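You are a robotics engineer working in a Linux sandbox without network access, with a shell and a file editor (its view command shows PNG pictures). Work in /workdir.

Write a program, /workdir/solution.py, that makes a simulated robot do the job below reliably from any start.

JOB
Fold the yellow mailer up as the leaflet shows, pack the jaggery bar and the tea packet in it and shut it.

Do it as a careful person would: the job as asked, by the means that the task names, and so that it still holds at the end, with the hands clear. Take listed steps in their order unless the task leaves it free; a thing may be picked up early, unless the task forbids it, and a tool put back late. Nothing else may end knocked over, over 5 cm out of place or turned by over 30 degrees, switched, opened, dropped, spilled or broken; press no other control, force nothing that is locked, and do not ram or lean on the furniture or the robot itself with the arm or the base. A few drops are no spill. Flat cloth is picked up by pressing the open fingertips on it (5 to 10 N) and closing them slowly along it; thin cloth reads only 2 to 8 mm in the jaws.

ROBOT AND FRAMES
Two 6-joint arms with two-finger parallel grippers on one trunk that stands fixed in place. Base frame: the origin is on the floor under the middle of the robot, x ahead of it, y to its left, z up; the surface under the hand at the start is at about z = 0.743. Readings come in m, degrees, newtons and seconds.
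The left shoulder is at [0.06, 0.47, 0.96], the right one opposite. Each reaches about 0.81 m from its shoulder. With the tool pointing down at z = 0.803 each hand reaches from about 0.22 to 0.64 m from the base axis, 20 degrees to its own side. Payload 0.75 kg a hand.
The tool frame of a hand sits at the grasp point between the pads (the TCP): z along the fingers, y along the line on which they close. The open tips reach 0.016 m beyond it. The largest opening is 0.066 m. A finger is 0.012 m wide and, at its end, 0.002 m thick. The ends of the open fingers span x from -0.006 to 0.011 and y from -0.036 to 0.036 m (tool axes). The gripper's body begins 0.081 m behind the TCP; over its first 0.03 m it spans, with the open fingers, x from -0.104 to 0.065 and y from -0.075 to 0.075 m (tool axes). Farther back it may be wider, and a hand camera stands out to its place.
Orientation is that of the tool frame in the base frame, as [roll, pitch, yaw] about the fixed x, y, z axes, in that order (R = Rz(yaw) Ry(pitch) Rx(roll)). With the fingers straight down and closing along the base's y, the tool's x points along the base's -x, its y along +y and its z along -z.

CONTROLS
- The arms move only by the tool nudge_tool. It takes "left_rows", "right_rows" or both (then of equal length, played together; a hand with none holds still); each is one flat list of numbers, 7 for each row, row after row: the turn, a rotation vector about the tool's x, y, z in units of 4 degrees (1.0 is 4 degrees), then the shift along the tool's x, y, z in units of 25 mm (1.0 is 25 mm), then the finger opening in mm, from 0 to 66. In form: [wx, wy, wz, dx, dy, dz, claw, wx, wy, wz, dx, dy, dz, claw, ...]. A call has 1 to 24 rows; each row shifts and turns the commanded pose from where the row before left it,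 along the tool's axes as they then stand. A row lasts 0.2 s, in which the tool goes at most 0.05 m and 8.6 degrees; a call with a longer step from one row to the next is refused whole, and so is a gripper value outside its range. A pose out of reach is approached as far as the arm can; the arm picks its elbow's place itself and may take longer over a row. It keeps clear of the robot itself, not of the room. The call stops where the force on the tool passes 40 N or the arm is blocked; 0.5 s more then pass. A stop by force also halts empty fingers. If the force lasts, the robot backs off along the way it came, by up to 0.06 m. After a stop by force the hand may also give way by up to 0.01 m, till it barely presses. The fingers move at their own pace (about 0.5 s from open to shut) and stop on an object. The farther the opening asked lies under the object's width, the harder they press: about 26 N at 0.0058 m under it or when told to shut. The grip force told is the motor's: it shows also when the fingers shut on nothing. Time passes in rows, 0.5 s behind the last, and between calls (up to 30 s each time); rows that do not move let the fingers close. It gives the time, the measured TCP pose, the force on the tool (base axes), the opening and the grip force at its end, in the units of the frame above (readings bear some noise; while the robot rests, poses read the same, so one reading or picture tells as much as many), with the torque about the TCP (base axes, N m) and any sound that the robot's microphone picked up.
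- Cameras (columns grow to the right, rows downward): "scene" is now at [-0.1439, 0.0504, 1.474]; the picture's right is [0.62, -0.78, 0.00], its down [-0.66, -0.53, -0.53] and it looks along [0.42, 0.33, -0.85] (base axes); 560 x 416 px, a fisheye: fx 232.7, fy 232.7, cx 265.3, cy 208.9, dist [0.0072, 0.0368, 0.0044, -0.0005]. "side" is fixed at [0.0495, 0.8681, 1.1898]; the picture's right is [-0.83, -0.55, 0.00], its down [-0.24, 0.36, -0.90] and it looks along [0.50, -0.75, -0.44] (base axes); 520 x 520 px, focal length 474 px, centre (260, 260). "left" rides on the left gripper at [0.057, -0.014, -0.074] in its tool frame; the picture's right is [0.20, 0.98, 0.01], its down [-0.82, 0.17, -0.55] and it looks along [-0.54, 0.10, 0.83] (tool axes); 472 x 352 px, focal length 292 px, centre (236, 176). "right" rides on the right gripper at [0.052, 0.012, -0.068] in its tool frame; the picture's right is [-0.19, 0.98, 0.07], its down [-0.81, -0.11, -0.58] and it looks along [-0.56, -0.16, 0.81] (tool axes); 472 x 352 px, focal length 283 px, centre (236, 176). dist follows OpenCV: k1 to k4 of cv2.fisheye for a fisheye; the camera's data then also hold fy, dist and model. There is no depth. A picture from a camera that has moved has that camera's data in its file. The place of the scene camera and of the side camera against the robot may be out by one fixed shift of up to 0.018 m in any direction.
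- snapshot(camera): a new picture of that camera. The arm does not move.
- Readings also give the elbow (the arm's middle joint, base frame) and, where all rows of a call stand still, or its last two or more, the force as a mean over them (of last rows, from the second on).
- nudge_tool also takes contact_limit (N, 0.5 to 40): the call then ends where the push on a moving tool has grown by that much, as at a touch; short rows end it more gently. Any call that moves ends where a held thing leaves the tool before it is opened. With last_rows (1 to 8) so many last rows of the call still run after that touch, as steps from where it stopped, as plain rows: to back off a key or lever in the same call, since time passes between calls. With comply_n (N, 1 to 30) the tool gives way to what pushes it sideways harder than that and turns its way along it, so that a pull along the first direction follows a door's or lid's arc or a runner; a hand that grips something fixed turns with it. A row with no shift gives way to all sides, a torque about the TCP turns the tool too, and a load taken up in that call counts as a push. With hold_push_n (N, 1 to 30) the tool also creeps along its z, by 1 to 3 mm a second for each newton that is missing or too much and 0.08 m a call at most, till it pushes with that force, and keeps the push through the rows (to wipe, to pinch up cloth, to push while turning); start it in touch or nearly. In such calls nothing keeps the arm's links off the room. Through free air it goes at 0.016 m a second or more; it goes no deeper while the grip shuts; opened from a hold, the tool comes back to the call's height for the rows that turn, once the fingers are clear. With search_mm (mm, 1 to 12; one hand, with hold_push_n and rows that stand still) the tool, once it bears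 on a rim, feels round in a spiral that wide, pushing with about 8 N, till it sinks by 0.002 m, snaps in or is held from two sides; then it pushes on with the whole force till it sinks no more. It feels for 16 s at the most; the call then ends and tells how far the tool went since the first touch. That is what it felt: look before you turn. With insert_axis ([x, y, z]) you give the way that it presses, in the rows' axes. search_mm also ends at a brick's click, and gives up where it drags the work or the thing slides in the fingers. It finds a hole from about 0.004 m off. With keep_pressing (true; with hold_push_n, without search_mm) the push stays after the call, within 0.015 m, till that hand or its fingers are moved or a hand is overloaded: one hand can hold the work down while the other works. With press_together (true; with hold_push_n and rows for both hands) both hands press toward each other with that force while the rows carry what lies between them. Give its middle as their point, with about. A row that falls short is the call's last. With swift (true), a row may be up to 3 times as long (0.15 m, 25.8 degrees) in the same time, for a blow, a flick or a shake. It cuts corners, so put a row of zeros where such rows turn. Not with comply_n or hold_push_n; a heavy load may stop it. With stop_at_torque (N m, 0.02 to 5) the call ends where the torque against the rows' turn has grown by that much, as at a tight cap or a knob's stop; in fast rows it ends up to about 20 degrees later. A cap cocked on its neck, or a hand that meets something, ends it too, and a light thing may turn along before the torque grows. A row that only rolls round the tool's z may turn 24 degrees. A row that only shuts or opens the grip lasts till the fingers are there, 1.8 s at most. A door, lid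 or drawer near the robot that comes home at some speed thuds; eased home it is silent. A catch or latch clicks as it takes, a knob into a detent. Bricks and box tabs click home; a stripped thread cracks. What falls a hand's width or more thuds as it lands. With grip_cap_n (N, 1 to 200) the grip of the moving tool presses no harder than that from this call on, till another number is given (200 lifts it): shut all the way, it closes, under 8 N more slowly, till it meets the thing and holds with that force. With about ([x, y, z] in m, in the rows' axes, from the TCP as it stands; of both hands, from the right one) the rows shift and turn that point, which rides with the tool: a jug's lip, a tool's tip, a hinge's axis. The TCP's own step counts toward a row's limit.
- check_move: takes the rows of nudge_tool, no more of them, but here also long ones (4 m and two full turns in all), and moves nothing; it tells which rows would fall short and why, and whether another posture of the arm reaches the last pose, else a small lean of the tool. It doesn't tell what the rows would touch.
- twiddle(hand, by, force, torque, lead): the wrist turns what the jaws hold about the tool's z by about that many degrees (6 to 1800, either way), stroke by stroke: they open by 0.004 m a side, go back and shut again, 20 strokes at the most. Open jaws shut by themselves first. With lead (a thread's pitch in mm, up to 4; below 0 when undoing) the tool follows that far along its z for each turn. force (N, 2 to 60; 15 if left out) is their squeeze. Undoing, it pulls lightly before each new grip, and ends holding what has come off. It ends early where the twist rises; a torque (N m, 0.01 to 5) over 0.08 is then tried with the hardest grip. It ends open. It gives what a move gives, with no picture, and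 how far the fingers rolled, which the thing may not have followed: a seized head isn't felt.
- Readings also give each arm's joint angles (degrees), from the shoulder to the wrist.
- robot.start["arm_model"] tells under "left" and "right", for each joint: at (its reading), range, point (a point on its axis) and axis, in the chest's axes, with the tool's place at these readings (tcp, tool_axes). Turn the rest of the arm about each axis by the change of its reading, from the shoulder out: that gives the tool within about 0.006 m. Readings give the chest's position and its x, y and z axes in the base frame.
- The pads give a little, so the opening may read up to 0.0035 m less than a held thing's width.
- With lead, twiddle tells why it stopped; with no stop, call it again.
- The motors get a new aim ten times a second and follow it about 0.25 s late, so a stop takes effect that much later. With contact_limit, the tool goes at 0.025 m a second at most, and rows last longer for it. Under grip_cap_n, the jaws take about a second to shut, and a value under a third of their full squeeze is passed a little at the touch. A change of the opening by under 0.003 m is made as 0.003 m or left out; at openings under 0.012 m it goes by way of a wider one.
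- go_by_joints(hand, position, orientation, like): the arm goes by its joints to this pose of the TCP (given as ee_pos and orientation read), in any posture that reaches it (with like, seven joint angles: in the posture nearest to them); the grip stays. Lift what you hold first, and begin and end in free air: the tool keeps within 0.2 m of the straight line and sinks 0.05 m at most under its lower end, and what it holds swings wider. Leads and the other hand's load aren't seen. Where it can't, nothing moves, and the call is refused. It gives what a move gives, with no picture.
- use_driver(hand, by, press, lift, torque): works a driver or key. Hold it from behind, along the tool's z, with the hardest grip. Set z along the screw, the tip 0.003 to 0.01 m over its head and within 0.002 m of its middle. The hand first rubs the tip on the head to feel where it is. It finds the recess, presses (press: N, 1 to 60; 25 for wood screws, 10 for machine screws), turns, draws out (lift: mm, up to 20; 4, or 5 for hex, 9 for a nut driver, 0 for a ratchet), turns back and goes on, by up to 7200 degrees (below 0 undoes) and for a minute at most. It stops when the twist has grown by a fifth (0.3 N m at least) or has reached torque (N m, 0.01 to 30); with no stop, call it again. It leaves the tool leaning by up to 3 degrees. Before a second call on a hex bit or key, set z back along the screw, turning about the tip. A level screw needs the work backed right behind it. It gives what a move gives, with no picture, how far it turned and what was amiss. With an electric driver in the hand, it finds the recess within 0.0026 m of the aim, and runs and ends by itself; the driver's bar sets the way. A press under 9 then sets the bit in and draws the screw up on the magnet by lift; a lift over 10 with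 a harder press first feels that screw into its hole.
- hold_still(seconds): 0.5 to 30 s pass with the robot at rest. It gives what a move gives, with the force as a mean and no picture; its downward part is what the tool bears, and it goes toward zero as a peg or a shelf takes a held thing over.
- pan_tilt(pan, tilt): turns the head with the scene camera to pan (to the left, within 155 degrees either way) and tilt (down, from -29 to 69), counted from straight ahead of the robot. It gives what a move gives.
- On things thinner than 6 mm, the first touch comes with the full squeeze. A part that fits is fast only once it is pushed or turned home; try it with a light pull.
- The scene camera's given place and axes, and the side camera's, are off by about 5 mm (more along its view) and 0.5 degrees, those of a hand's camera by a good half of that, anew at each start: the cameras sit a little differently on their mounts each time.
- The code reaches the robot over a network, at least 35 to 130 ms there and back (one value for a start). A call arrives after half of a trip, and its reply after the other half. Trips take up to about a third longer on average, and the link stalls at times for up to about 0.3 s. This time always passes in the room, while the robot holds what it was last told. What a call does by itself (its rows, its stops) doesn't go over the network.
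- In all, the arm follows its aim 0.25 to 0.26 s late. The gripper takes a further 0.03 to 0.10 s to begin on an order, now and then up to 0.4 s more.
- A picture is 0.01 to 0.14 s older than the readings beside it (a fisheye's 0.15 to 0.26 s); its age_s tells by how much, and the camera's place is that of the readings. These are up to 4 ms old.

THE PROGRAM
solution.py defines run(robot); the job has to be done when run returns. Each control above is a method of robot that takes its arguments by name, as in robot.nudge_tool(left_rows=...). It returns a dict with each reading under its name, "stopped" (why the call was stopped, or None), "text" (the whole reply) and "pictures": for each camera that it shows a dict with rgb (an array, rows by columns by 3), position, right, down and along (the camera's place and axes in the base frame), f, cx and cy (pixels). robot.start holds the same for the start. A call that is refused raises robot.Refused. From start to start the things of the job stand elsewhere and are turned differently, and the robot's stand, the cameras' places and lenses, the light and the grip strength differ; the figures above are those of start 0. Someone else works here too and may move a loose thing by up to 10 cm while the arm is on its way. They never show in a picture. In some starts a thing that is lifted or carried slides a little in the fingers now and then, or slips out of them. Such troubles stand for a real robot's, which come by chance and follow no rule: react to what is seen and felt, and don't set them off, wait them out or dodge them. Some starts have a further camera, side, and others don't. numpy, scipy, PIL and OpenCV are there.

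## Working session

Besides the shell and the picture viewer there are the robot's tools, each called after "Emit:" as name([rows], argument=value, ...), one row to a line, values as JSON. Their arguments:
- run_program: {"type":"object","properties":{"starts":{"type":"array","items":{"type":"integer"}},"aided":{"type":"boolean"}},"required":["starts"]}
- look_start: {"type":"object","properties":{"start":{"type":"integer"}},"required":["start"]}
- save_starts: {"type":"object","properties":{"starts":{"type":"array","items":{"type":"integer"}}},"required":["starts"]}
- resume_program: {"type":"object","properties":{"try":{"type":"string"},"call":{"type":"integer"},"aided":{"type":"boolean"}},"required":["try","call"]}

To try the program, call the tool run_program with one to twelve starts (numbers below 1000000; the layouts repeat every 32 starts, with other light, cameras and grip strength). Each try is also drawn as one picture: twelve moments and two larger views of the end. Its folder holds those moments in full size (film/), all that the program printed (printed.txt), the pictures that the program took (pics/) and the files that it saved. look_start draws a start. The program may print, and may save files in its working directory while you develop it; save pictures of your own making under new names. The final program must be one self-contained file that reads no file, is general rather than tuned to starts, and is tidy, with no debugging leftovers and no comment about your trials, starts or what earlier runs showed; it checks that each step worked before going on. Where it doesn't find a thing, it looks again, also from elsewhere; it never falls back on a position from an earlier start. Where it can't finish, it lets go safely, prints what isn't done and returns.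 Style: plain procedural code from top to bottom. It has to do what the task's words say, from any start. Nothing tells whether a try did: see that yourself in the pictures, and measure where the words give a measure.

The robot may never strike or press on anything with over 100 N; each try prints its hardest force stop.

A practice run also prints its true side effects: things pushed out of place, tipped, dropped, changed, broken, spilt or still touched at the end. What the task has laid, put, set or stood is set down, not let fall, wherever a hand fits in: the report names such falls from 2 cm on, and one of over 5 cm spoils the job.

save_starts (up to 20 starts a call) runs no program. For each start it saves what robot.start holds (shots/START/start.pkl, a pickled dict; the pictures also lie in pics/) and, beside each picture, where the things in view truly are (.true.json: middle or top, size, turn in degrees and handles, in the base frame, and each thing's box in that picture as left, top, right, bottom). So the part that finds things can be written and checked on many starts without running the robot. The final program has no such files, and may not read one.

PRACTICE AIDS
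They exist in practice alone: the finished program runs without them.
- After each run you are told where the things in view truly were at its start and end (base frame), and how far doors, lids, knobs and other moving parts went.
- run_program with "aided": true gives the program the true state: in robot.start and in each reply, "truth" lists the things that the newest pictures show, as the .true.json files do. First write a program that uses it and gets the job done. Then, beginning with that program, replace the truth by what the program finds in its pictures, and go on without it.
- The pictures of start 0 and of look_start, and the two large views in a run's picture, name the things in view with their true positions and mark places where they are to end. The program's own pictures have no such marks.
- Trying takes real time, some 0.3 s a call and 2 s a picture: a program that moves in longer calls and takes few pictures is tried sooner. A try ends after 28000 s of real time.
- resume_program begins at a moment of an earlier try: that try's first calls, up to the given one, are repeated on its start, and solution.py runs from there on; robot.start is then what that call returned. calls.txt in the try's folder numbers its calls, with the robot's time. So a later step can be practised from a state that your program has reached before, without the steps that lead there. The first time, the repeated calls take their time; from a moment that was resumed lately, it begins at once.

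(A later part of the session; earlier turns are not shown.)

```bash
cd /workdir; wc -l src/*.py dev/*.py
```

```text
  152 src/a_kin.py
  165 src/b_move.py
   86 src/c_model.py
  145 src/d_plan.py
  114 src/e_ops.py
  189 src/f_job.py
   11 dev/build.py
   16 dev/cal1.py
   36 dev/cal2.py
   20 dev/cal3.py
   25 dev/cal4.py
   60 dev/col.py
   47 dev/dbg.py
   33 dev/dry.py
   14 dev/e1.py
   21 dev/e2.py
   13 dev/e3.py
   26 dev/e4.py
   77 dev/explib.py
    9 dev/fing.py
   69 dev/flat.py
   23 dev/flat2.py
   23 dev/geo.py
   39 dev/kin.py
   30 dev/lay.py
   11 dev/m.py
   21 dev/mont.py
    5 dev/ns.py
   13 dev/ov.py
   16 dev/rect.py
   11 dev/s2.py
   25 dev/s3.py
   26 dev/s4.py
   26 dev/servo.py
   17 dev/shape.py
   22 dev/top.py
   23 dev/util.py
    7 dev/x.py
 1666 total
```

```bash
cd /workdir; cat src/a_kin.py src/b_move.py src/c_model.py
```

```text
import numpy as np
import cv2
from scipy.ndimage import map_coordinates
from scipy.optimize import least_squares
from scipy.spatial import cKDTree
from scipy.spatial.transform import Rotation

# Lengths are in millimetres. The work frame is the base frame lifted so that the table top is z = 0.
# A hand's pose is that of the point between the ends of its fingers.

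HANDS = ("left", "right")
SIDE = {"left": 1, "right": -1}
OTHER = {"left": "right", "right": "left"}
UP = np.array([0.0, 0, 1])
UPPER_ARM = np.array([59.55, 0.0, 300.0])
FOREARM = 300.0
TCP_TO_TIP = 16.0
WRIST_TO_TIP = 199.7 + TCP_TO_TIP
JOINT_RANGE = np.radians([[-175, 175], [-104, 70], [20, 178], [-175, 175], [-105, 126], [-175, 175]])
LINK_TO_TOOL = np.array([[0.0, 0, 1], [0, 1, 0], [-1, 0, 0]])


class Trouble(Exception):
    """A step of the job could not be done."""


# ---------------------------------------------------------------- geometry

def rot_about(axis, angle):
    i, j = (axis + 1) % 3, (axis + 2) % 3
    R = np.zeros(np.shape(angle) + (3, 3))
    R[..., axis, axis] = 1
    R[..., i, i] = R[..., j, j] = np.cos(angle)
    R[..., j, i], R[..., i, j] = np.sin(angle), -np.sin(angle)
    return R


def rot_x(angle):
    return rot_about(0, angle)


def rot_y(angle):
    return rot_about(1, angle)


def rot_z(angle):
    return rot_about(2, angle)


def cos_sin(degrees):
    return np.cos(np.radians(degrees)), np.sin(np.radians(degrees))


def unit(v):
    v = np.asarray(v, float)
    return v / (np.linalg.norm(v, axis=-1, keepdims=True) + 1e-12)


def frame(p=(0, 0, 0), R=np.eye(3)):
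    T = np.zeros(np.shape(p)[:-1] + (4, 4))
    T[..., :3, :3], T[..., :3, 3], T[..., 3, 3] = R, p, 1
    return T


def inverse(T):
    return frame(-T[:3, :3].T @ T[:3, 3], T[:3, :3].T)


def apply(T, points):
    return np.asarray(points, float) @ T[:3, :3].T + T[:3, 3]


def turn(rotvec):
    return cv2.Rodrigues(np.asarray(rotvec, float))[0]


def turn_of(R):
    return Rotation.from_matrix(R).as_rotvec()


def small_move(x):
    """The frame of a shift (mm) and a rotation vector (degrees)."""
    return frame(x[:3], turn(np.radians(x[3:6])))


def flat_frame(x, y, heading):
    return frame((x, y, 0), rot_z(np.radians(heading)))


def heading_of(T):
    return np.degrees(np.arctan2(T[1, 0], T[0, 0]))


def blend(A, B, t):
    R = A[:3, :3] @ turn(turn_of(A[:3, :3].T @ B[:3, :3]) * t)
    return frame(A[:3, 3] * (1 - t) + B[:3, 3] * t, R)


def attitude(towards, tilt, roll):
    """Tool axes: the fingers lean `tilt` from straight down, pointing `towards` that heading.
    With no roll the jaws close level and the hand camera is on the side that they lean from."""
    down = np.diag([-1.0, 1, -1])
    return rot_z(np.radians(towards)) @ rot_y(-np.radians(tilt)) @ rot_z(np.radians(roll)) @ down


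# ---------------------------------------------------------------- arm model

def shoulder(hand):
    return np.array([60.2, SIDE[hand] * 470 - 0.1, 960.0])


def chain(hand, q):
    """The tip's pose in the base frame, with each joint's axis and a point on it. Also for many postures at once."""
    s = -SIDE[hand]
    R1 = rot_z(s * q[..., 0])
    R2 = R1 @ rot_y(q[..., 1])
    R3 = R2 @ rot_y(q[..., 2] - np.pi / 2)
    R4 = R3 @ rot_x(s * q[..., 3])
    R5 = R4 @ rot_y(q[..., 4])
    elbow = shoulder(hand) + R2 @ UPPER_ARM
    wrist = elbow + R3[..., 0] * FOREARM
    root = np.broadcast_to(shoulder(hand), wrist.shape)
    tip = frame(wrist + R5[..., 0] * WRIST_TO_TIP, R5 @ rot_x(s * q[..., 5]) @ LINK_TO_TOOL)
    axes = np.stack([s * R1[..., 2], R1[..., 1], R1[..., 1], s * R3[..., 0], R4[..., 1], s * R5[..., 0]], -2)
    return tip, axes, np.stack([root, root, elbow, wrist, wrist, wrist], -2)


def solve_arm(hand, T):
    """The two postures, wrist bent down and up, for tip poses in the base frame. Too far gives an elbow below 0."""
    s = -SIDE[hand]
    w = T[..., :3, 3] - T[..., :3, 2] * WRIST_TO_TIP - shoulder(hand)
    a, b, far = np.linalg.norm(UPPER_ARM), FOREARM, np.linalg.norm(w, axis=-1)
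    d = np.clip(far, 10, a + b - 0.01)
    waist, r = np.arctan2(w[..., 1], w[..., 0]), np.hypot(w[..., 0], w[..., 1])
    lift = (np.arctan2(r, w[..., 2]) - np.arccos((a * a + d * d - b * b) / (2 * a * d))
            - np.arctan2(UPPER_ARM[0], UPPER_ARM[2]))
    pitch = np.arctan2(-w[..., 2], r) + np.arccos((b * b + d * d - a * a) / (2 * b * d))
    elbow = np.where(far > d, -(far - d) / 200, pitch - lift + np.pi / 2)
    M = np.swapaxes(rot_z(waist) @ rot_y(pitch), -1, -2) @ T[..., :3, :3] @ LINK_TO_TOOL.T
    return np.array([np.stack([s * waist, lift, elbow, s * np.arctan2(f * M[..., 1, 0], -f * M[..., 2, 0]),
                               f * np.arccos(np.clip(M[..., 0, 0], -1, 1)),
                               s * np.arctan2(f * M[..., 0, 1], f * M[..., 0, 2])], -1) for f in (1, -1)])


def nearest(postures, near):
    return min(postures, key=lambda q: np.abs(q - near).sum())


def joint_margin(q):
    return np.degrees(min((q - JOINT_RANGE[:, 0]).min(), (JOINT_RANGE[:, 1] - q).min()))


# ---------------------------------------------------------------- moving

STICTION = np.radians([0.13, 1.05, 0.38, 0.15, 0.2, 0.15])
SAG = np.radians([0, 2.9, 0.9, 6.0, 3.3, 0]) / 1000
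STIFFNESS = np.array([150.0, 265, 227, 78, 37, 10]) * 1000

state = {}
arms = {}


def begin(robot):
    state.clear()
    state.update(robot=robot, reading=robot.start, folds={name: 0.0 for name in PANELS})
    for hand in HANDS:
        arms[hand] = dict(base=frame((0, 0, -741)), offsets=np.zeros(6), mount=np.eye(4), lead=np.zeros(6),
                          opening=min(66.0, robot.start[hand + "_width"] * 1000), push=np.zeros(3))
        forget_aim(hand)


def call(name, **arguments):
    reply = getattr(state["robot"], name)(**arguments)
    if "left_ee_pos" in reply:
        state["reading"] = reply
    return reply


def read_pose(hand):
    r = state["reading"]
    R = Rotation.from_euler("xyz", r[hand + "_orientation"], degrees=True).as_matrix()
    return frame(np.array(r[hand + "_ee_pos"]) * 1000 + R[:, 2] * TCP_TO_TIP, R)


def read_joints(hand):
    coarse = np.radians(np.delete(state["reading"][hand + "_joint angles"], 2))
    fine = nearest(solve_arm(hand, read_pose(hand)), coarse)
    return coarse if np.abs(fine - coarse).max() > np.radians(0.5) else fine


def pose_at(hand, q):
    return arms[hand]["base"] @ chain(hand, q + arms[hand]["offsets"])[0]


def postures_for(hand, T):
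    return solve_arm(hand, inverse(arms[hand]["base"]) @ T) - arms[hand]["offsets"]


def joints_for(hand, T, near):
    return nearest(postures_for(hand, T), near)


def pose(hand):
    return pose_at(hand, read_joints(hand))


def force(hand):
    r = state["reading"]
    return np.array(r.get(hand + "_mean force", r[hand + "_ft_force"]))


def droop(hand, q):
    tip, axes, points = chain(hand, q)
    weight_at = tip[:3, 3] - tip[:3, 2] * 126
    return SAG * np.einsum("ij,ij->i", np.cross(weight_at - points, [0, 0, -1]), axes)


def forget_aim(hand):
    arm, q = arms[hand], read_joints(hand)
    arm.update(q=q, goal=pose_at(hand, q), aim=chain(hand, q - droop(hand, q))[0], lead=np.zeros(6),
               push=np.zeros(3))


def rows_for(hand, steps):
    """Rows that lead through (joints, opening, push) steps, aiming ahead by what friction and load hold back."""
    arm, rows = arms[hand], []
    before = arm["q"] if arm["push"].any() else read_joints(hand)
    for q, opening, push in steps:
        moving = np.abs(q - before) > np.radians(0.06)
        arm["lead"] = np.where(moving, np.sign(q - before) * STICTION, arm["lead"])
        before = np.where(moving, q, before)
        tip, axes, points = chain(hand, q)
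        strain = np.cross(axes, tip[:3, 3] - points) @ push / STIFFNESS
        aim = chain(hand, q + arm["lead"] - droop(hand, q) + strain)[0]
        step = inverse(arm["aim"]) @ aim
        excess = max(np.linalg.norm(step[:3, 3]) / 46, np.degrees(np.linalg.norm(turn_of(step[:3, :3]))) / 8.4, 1)
        step = blend(np.eye(4), step, 1 / excess)
        arm.update(aim=arm["aim"] @ step, q=q, opening=opening, push=np.asarray(push, float))
        step = frame((0, 0, TCP_TO_TIP)) @ step @ frame((0, 0, -TCP_TO_TIP))
        rows += [*np.degrees(turn_of(step[:3, :3])) / 4, *step[:3, 3] / 25, np.clip(opening, 0, 66)]
    arm["goal"] = pose_at(hand, arm["q"])
    return [float(v) for v in rows]


def learn_aim(hand, gain):
    """What a free move fell short by is taken as an error in where the command was believed to be."""
    arm = arms[hand]
    miss = inverse(arm["goal"]) @ pose(hand)
    if np.linalg.norm(miss[:3, 3]) < 25:
        arm["aim"] = arm["aim"] @ blend(np.eye(4), miss, gain)


def play(tracks, free=False, **options):
    """Run the hands' steps together. Returns why the robot stopped, or None."""
    count = max(len(steps) for steps in tracks.values())
    tracks = {hand: steps + steps[-1:] * (count - len(steps)) for hand, steps in tracks.items()}
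    for first in range(0, count, 24):
        rows = {hand + "_rows": rows_for(hand, steps[first:first + 24]) for hand, steps in tracks.items()}
        reply = call("nudge_tool", **rows, **options)
        if reply["stopped"] or "out of reach" in reply["text"]:
            for hand in HANDS if reply["stopped"] else tracks:
                forget_aim(hand)
            return reply["stopped"] or "out of reach"
    for hand in tracks:
        arm = arms[hand]
        arm["q"] = joints_for(hand, arm["goal"], read_joints(hand))
        if free:
            learn_aim(hand, 0.5)
    return None


def line_steps(hand, way, speed):
    """Steps along straight lines through waypoints (pose, opening[, push])."""
    arm = arms[hand]
    T, q, opening, push = arm["goal"], arm["q"], arm["opening"], arm["push"]
    steps = []
    for point in way:
        goal, new_opening = point[:2]
        new_push = np.asarray(point[2], float) if len(point) > 2 else np.zeros(3)
        angle = np.degrees(np.linalg.norm(turn_of(T[:3, :3].T @ goal[:3, :3])))
        count = int(max(np.linalg.norm(goal[:3, 3] - T[:3, 3]) / (speed * 0.2), angle / 5)) + 1
        for i in range(1, count + 1):
            t = i / count
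            q = joints_for(hand, blend(T, goal, t), q)
            if joint_margin(q) < 0:
                raise Trouble("a pose is out of the %s arm's reach" % hand)
            steps.append((q, opening + (new_opening - opening) * t, push + (new_push - push) * t))
        T, opening, push = goal, new_opening, new_push
    return steps


def joint_steps(hand, postures, opening):
    q, steps = arms[hand]["q"], []
    for goal in postures:
        marks = [chain(hand, q + (goal - q) * t)[0] for t in np.linspace(0, 1, 9)]
        moves = [inverse(A) @ B for A, B in zip(marks, marks[1:])]
        count = int(8 * max(max(np.linalg.norm(M[:3, 3]) / 30, np.degrees(np.linalg.norm(turn_of(M[:3, :3]))) / 6.5)
                            for M in moves)) + 1
        count = max(count, int(np.degrees(np.abs(goal - q).max()) / 9) + 1)
        steps += [(q + (goal - q) * i / count, opening, np.zeros(3)) for i in range(1, count + 1)]
        q = goal
    return steps


def move(hand, way, speed=100, free=False, **options):
    return play({hand: line_steps(hand, way, speed)}, free, **options)


def settle(hand, within=0.8):
    """Repeat the aim in free air till the tip is there."""
    arm = arms[hand]
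    for _ in range(4):
        if np.linalg.norm(pose(hand)[:3, 3] - arm["goal"][:3, 3]) < within:
            break
        play({hand: [(arm["q"], arm["opening"], np.zeros(3))]}, free=True)


# ---------------------------------------------------------------- the mailer

# The mailer's own frame: x from the front wall towards the lid, y to the left, origin under the floor's middle.
CARD = 3.0
HALF_DEPTH, HALF_WIDTH, WALL = 59.0, 93.3, 65.0
EAR_CREASE, TOP_CREASE, INNER_CREASE, WING_CREASE = 90.0, 158.3, 165.1, 82.0
LID_CREASE, TUCK_CREASE = 124.2, 238.3


def mirrored(half):
    return half + [(x, -y) for x, y in half[::-1]]


def build_panels():
    """name -> (parent, point on the crease, axis of the fold, outline), all on the flat blank."""
    panels = {
        "floor": (None, (0, 0), (1, 0), mirrored([(-59, 93.3), (59, 93.3)])),
        "front": ("floor", (-59, 0), (0, 1), mirrored([(-123.3, 90), (-59, 90)])),
        "back": ("floor", (59, 0), (0, -1), mirrored([(59, 90), (LID_CREASE, 90)])),
        "lid": ("back", (LID_CREASE, 0), (0, -1), mirrored([(LID_CREASE, 82), (TUCK_CREASE, 82)])),
        "tuck": ("lid", (TUCK_CREASE, 0), (0, -1), mirrored(
            [(TUCK_CREASE, 78.4), (277, 78.4), (284.3, 76.8), (290.3, 73.2), (295.7, 67.2), (298.6, 57)])),
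    }
    ear = [(61.3, 90), (61.3, 141), (65, 144.7), (105.3, 144.7), (119, 120), (121.3, 90)]
    wing = [(126, 82), (127.5, 92), (131, 99.5), (138.3, 110), (148.5, 120.2), (164.7, 132.2), (175.5, 138.7),
            (212.8, 138.7), (233, 82)]
    for side, s in SIDE.items():
        for name, parent, crease, outline in (
                ("outer", "floor", HALF_WIDTH, [(-59.7, 93.3), (-59.7, 158.7), (59.7, 158.7), (59.7, 93.3)]),
                ("top", side + " outer", TOP_CREASE, [(-55.5, 158.3), (-55.5, 165.1), (55.5, 165.1), (55.5, 158.3)]),
                ("inner", side + " top", INNER_CREASE,
                 [(-55.3, 165.1), (-52.8, 228.3), (52.8, 228.3), (55.3, 165.1)]),
                ("front ear", "front", EAR_CREASE, [(-x, y) for x, y in ear]),
                ("back ear", "back", EAR_CREASE, ear),
                ("wing", "lid", WING_CREASE, wing)):
            panels[side + " " + name] = (parent, (0, s * crease), (s, 0), [(x, s * y) for x, y in outline])
    return {name: (parent, np.array([*point, CARD / 2]), np.array([*axis, 0.0]),
                   np.c_[outline, np.full(len(outline), CARD / 2)])
            for name, (parent, point, axis, outline) in panels.items()}


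PANELS = build_panels()


def panel_frames(box, folds):
    """Where each panel of the flat blank has got to, for fold angles in degrees."""
    frames = {None: box}
    for name, (parent, point, axis, _) in PANELS.items():
        R = turn(axis * np.radians(folds.get(name, 0)))
        frames[name] = frames[parent] @ frame(point - R @ point, R)
    del frames[None]
    return frames


def slab(name):
    outline = PANELS[name][3]
    return np.vstack([outline + [0, 0, CARD / 2], outline - [0, 0, CARD / 2]])


def build_rims():
    """Points along both faces' rims of each panel, with their directions. The notch and the tabs are left out."""
    rims = {}
    for name, (_, _, _, outline) in PANELS.items():
        points, directions = [], []
        for a, b in zip(outline, np.roll(outline, -1, axis=0)):
            count = int(np.linalg.norm(b - a) / 5)
            for t in (np.arange(count) + 0.5) / max(count, 1):
                p = a + (b - a) * t
                if (p[0] < -120 and abs(p[1]) < 15) or (abs(p[1]) > 227 and 16 < abs(p[0]) < 45):
                    continue
                points += [p + [0, 0, CARD / 2], p - [0, 0, CARD / 2]]
                directions += [unit(b - a)] * 2
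        rims[name] = np.array(points), np.array(directions)
    return rims


RIMS = build_rims()
RIM_PANEL = np.concatenate([[name] * len(points) for name, (points, _) in RIMS.items()])


def rim_points(box, folds):
    frames = panel_frames(box, folds)
    return (np.vstack([apply(frames[name], points) for name, (points, _) in RIMS.items()]),
            np.vstack([directions @ frames[name][:3, :3].T for name, (_, directions) in RIMS.items()]))
```

```bash
cd /workdir; cat src/d_plan.py src/e_ops.py
```

```text
# ---------------------------------------------------------------- keeping clear

FINGER_BALLS = np.array([[3, 1, -3, 4], [1.5, 4, -15, 8], [0, 7, -30, 12], [-3, 11, -47, 16], [-3, 15, -70, 22]])
BODY_BALLS = np.array([[-10, y, -108, 25] for y in (-56, -28, 0, 28, 56)]
                      + [[53, 0, -98, 22], [-88, 0, -135, 32], [-50, 0, -145, 28]]
                      + [[0, 0, z, 36] for z in (-150, -185, -220)])
PLATFORM_EDGE, PLATFORM_TOP = 165.0, 90.0


def build_sheets():
    grid = np.mgrid[-124:300:7, -231:232:7].reshape(2, -1).T.astype(float)
    sheets = {}
    for name, (_, _, _, outline) in PANELS.items():
        inside = [p for p in grid if cv2.pointPolygonTest(outline[:, :2].astype(np.float32), tuple(p), False) > 0]
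        sheets[name] = np.vstack([RIMS[name][0]] + [(*p, CARD / 2) for p in inside])
    return sheets


SHEETS = build_sheets()


def mailer_points(box, folds):
    return np.vstack([apply(T, SHEETS[name]) for name, T in panel_frames(box, folds).items()])


def arm_balls(hand, postures, opening):
    """Centres (posture by ball) and radii of balls that cover the hand and the forearm."""
    tip, _, joints = chain(hand, np.atleast_2d(postures) + arms[hand]["offsets"])
    finger = FINGER_BALLS + [0, opening / 2, 0, 0]
    balls = np.vstack([finger, finger * [1, -1, 1, 1], BODY_BALLS])
    on_hand = balls[:, :3] @ np.swapaxes(tip[:, :3, :3], 1, 2) + tip[:, None, :3, 3]
    on_forearm = np.linspace(joints[:, 3], joints[:, 2], 7, axis=1)[:, 1:]
    return apply(arms[hand]["base"], np.concatenate([on_hand, on_forearm], 1)), np.r_[balls[:, 3], [32] * 6]


def platform_gap(centres, radii):
    beyond = np.maximum(centres[..., [0, 2]] - [PLATFORM_EDGE, PLATFORM_TOP], 0)
    return (np.linalg.norm(beyond, axis=-1) - radii).min()


def plan_path(hand, goal, opening):
    """Postures that lead to `goal` clear of the mailer, the other arm, the robot and the things on the table."""
    things = cKDTree(np.vstack([mailer_points(state["box"], state["folds"]), state["obstacles"]]))
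    other = OTHER[hand]
    other_centres, other_radii = arm_balls(other, arms[other]["q"], arms[other]["opening"])

    def gaps(postures):
        centres, radii = arm_balls(hand, postures, max(opening, arms[hand]["opening"]))
        apart = np.linalg.norm(centres[:, :, None] - other_centres, axis=-1) - radii[:, None] - other_radii
        return np.minimum([(things.query(centres, distance_upper_bound=60)[0] - radii).min() - 18, apart.min() - 30,
                           (centres[..., 2] - radii).min() - 20, platform_gap(centres, radii) - 30], 0)

    def ways_out(q):
        T = pose_at(hand, q)
        home = unit((shoulder(hand) - T[:3, 3]) * [1, 1, 0])
        shifts = [-60 * T[:3, 2], -140 * T[:3, 2], 70 * UP, 150 * UP, 100 * home + 50 * UP, 130 * home + 150 * UP,
                  (0, 130 * SIDE[hand], 60), 100 * home + (290 - T[2, 3]) * UP]
        return [p for p in (joints_for(hand, frame(shift) @ T, q) for shift in shifts) if joint_margin(p) > 2]

    start = arms[hand]["q"]
    outs, ins = ways_out(start), ways_out(goal)
    nodes = [start, goal, *outs, *ins]
    allowed = [gaps(start) - 2, gaps(goal) - 2]
    checked = {}

    def intrusion(a, b):
        if (a, b) not in checked:
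            count = int(np.degrees(np.abs(nodes[b] - nodes[a]) @ [1, 1, 1, 0.3, 0.4, 0.2]) / 3) + 2
            limit = np.min([np.zeros(4)] + [allowed[i] for i in (a, b) if i < 2], axis=0)
            checked[a, b] = max((limit - gaps(np.linspace(nodes[a], nodes[b], count))).max(), 0)
        return checked[a, b]

    firsts = [[]] + [[2 + i] for i in range(len(outs))]
    lasts = [[]] + [[2 + len(outs) + i] for i in range(len(ins))]
    paths = sorted(([0, *a, *b, 1] for a in firsts for b in lasts),
                   key=lambda path: sum(np.linalg.norm(nodes[b] - nodes[a]) for a, b in zip(path, path[1:])))
    clear = next((path for path in paths if not any(intrusion(a, b) for a, b in zip(path, path[1:]))), None)
    best = clear or min(paths, key=lambda path: sum(intrusion(a, b) for a, b in zip(path, path[1:])))
    if not clear: say('  no clear path', hand, [round(intrusion(a, b)) for a, b in zip(best, best[1:])]) #D
    return [nodes[i] for i in best[1:]]


def densely(poses):
    dense = poses[:1]
    for A, B in zip(poses, poses[1:]):
        count = int(np.linalg.norm(A[:3, :3] - B[:3, :3]) / 0.25 + np.linalg.norm(A[:3, 3] - B[:3, 3]) / 60) + 1
        dense += [blend(A, B, i / count) for i in range(1, count)] + [B]
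    return np.array(dense)


def follow(hand, poses):
    """The postures in which the arm follows closely spaced poses best, and their margin in degrees."""
    options = [(q, min(joint_margin(q), (50 - np.degrees(np.abs(np.diff(q, axis=0)).max(initial=0))) / 2))
               for q in postures_for(hand, poses)]
    return max(options, key=lambda option: min(option[1], 10))


def travel(hand, poses, opening):
    """Go through free air to the first of the poses, ready for the rest of them."""
    postures, margin = follow(hand, densely(poses))
    if margin < 0:
        raise Trouble("a pose is out of the %s arm's reach" % hand)
    for _ in range(2):
        if not play({hand: joint_steps(hand, plan_path(hand, postures[0], opening), opening)}, free=True):
            return
    raise Trouble("the %s arm was stopped on its way" % hand)


def find_place(tasks, near, folds=None):
    """The place for the mailer nearest to `near` at which the hands can follow their ways: (hand, way) pairs."""
    things = cKDTree(state["obstacles"])
    card = mailer_points(np.eye(4), {**state["folds"], **(folds or {})})[::3]
    tasks = [(hand, densely([point[0] for point in way]), max(point[1] for point in way)) for hand, way in tasks]

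    def room(box, least):
        points = apply(box, card)
        margin = min(things.query(points, distance_upper_bound=40)[0].min() - 12, platform_gap(points, 10),
                     on_table(apply(box, PANELS["floor"][3])).min() - 5)
        for hand, poses, opening in tasks:
            if margin > least:
                postures, spare = follow(hand, box @ poses)
                margin = min(margin, spare)
            if margin > least:
                centres, radii = arm_balls(hand, postures, opening)
                margin = min(margin, platform_gap(centres, radii) - 22,
                             (things.query(centres, distance_upper_bound=60)[0] - radii).min() - 5)
        return margin

    best = (None, -90.0)
    shifts = np.mgrid[-160:161:20, -300:301:20, -60:61:10].reshape(3, -1).T
    for x, y, heading in shifts[np.argsort(np.linalg.norm(shifts * [1, 1, 2.5], axis=1))]:
        box = flat_frame(near[0, 3] + x, near[1, 3] + y, heading_of(near) + heading)
        best = max(best, (box, room(box, best[1])), key=lambda option: option[1])
        if best[1] >= 8:
            break
    state['room'] = best[1] #D
    return best[0]


def on_table(points):
    """How far points lie inside the table's edges."""
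    return (state["edges"][:, 2] - points[:, :2] @ state["edges"][:, :2].T).min(axis=1)


# ---------------------------------------------------------------- handling the mailer

# A way is a list of waypoints (pose, opening[, push]) in the mailer's frame.
PAD_MIDDLE = 3.1
FRONT, BACK = (-1, 0), (1, 0)


def axes(pointing, closing):
    z = unit(pointing)
    x = unit(np.cross(closing, z))
    return np.column_stack([x, np.cross(z, x), z])


def at(point, R, y=0.0):
    """The pose that puts the fingers' end, or the place y along the jaws' line, at a point."""
    return frame(np.asarray(point, float) - R @ [PAD_MIDDLE, y, 0], R)


def raised(T, height):
    return frame((0, 0, height)) @ T


def backed(T, distance):
    return T @ frame((0, 0, -distance))


def swing(crease, outward, radius, angle, lift=0.0):
    """A point of a panel that is folded up by `angle`; `lift` counts from its middle towards its inner face."""
    c, s = cos_sin(angle)
    return np.array([*crease, CARD / 2]) + np.array([*outward, 0]) * (radius * c - lift * s) + UP * (radius * s + lift * c)


def inward(outward, angle):
    return swing((0, 0), outward, 0, angle, 1) - UP * CARD / 2


def width(hand):
    return state["reading"][hand + "_width"] * 1000


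def approach(hand, way):
    travel(hand, [state["box"] @ point[0] for point in way], way[0][1])


def work(hand, way, speed=100, **options):
    box = state["box"]
    return move(hand, [(box @ T, opening, *(box[:3, :3] @ p for p in push)) for T, opening, *push in way],
                speed, **options)


def grip(hand, opening, cap=200, push=(0, 0, 0)):
    arms[hand]["opening"] = opening
    return move(hand, [(arms[hand]["goal"], opening, push)], grip_cap_n=cap)


def withdraw(hand, distance=90, height=30):
    T, opening = arms[hand]["goal"], arms[hand]["opening"]
    move(hand, [(raised(T, height / 2), opening), (backed(raised(T, height), distance), opening)], free=True)


def let_go(hand, distance=60, opening=24):
    grip(hand, opening)
    withdraw(hand, distance, 10)


def pin_way(point, R, press):
    T = raised(at(point, R), 5 * abs(R[2, 0]))
    return [(raised(T, 30), 66), (raised(T, 6), 66), (T, 66), (T, 66, -press * UP)]


def pin(hand, way):
    """Hold the mailer down with the ends of the open fingers."""
    approach(hand, way)
    work(hand, way[1:2], free=True)
    settle(hand, 2)
    work(hand, way[2:], 20)


def pry(hand, crease, outward, depth, angle, flip, cap=10, press=17):
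    """Tip a flat panel up: one finger bears down at the crease, the other squeezes the edge and swings it."""
    outward = np.array([*outward, 0.0])
    edge = np.array([*crease, 0]) + outward * depth

    def swung(a):
        c, s = cos_sin(a)
        return axes(outward * s - UP * c, flip * (outward * c + UP * s))

    def by_edge(gap, height):
        return at(edge + outward * gap + UP * height, swung(-7), flip * 33)

    approach(hand, [(by_edge(3.5, 35), 66)])
    work(hand, [(by_edge(3.5, 5), 66)], free=True)
    settle(hand)
    work(hand, [(by_edge(3.5, 1), 66), (by_edge(-2, 0), 66, -3 * outward - 2 * UP)], 8)
    toe = apply(inverse(state["box"]) @ pose(hand), (PAD_MIDDLE, flip * 33, 0))
    heel = toe - 66 * outward + CARD * UP
    work(hand, [(at(heel, swung(-2.5), -flip * 33), 66, -6 * UP)])
    work(hand, [(at(heel, swung(-2.5), -flip * 33), 66, -press * UP)])
    grip(hand, 0, cap, -press * UP)
    work(hand, [(at(heel, swung(a), -flip * 33), 0, -press * UP) for a in [*range(-2, 6), *np.linspace(6, angle, 12)]])
    st(f'pried w{width(hand):.1f}', hand) #D
    opening = 66 if width(hand) > depth - 8 else 0
    grip(hand, opening, push=-6 * UP)
    T = arms[hand]["goal"]
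    move(hand, [(T, opening), (backed(T, 12), opening), (raised(backed(T, 20), 60), opening)], free=True)


def carry(hand, goal, height=8):
    held = inverse(state["box"]) @ arms[hand]["goal"]
    way = [raised(blend(state["box"], goal, t) @ held, height) for t in np.linspace(0, 1, 5)] + [goal @ held]
    move(hand, [(T, 0) for T in way])
    state["box"] = goal
```

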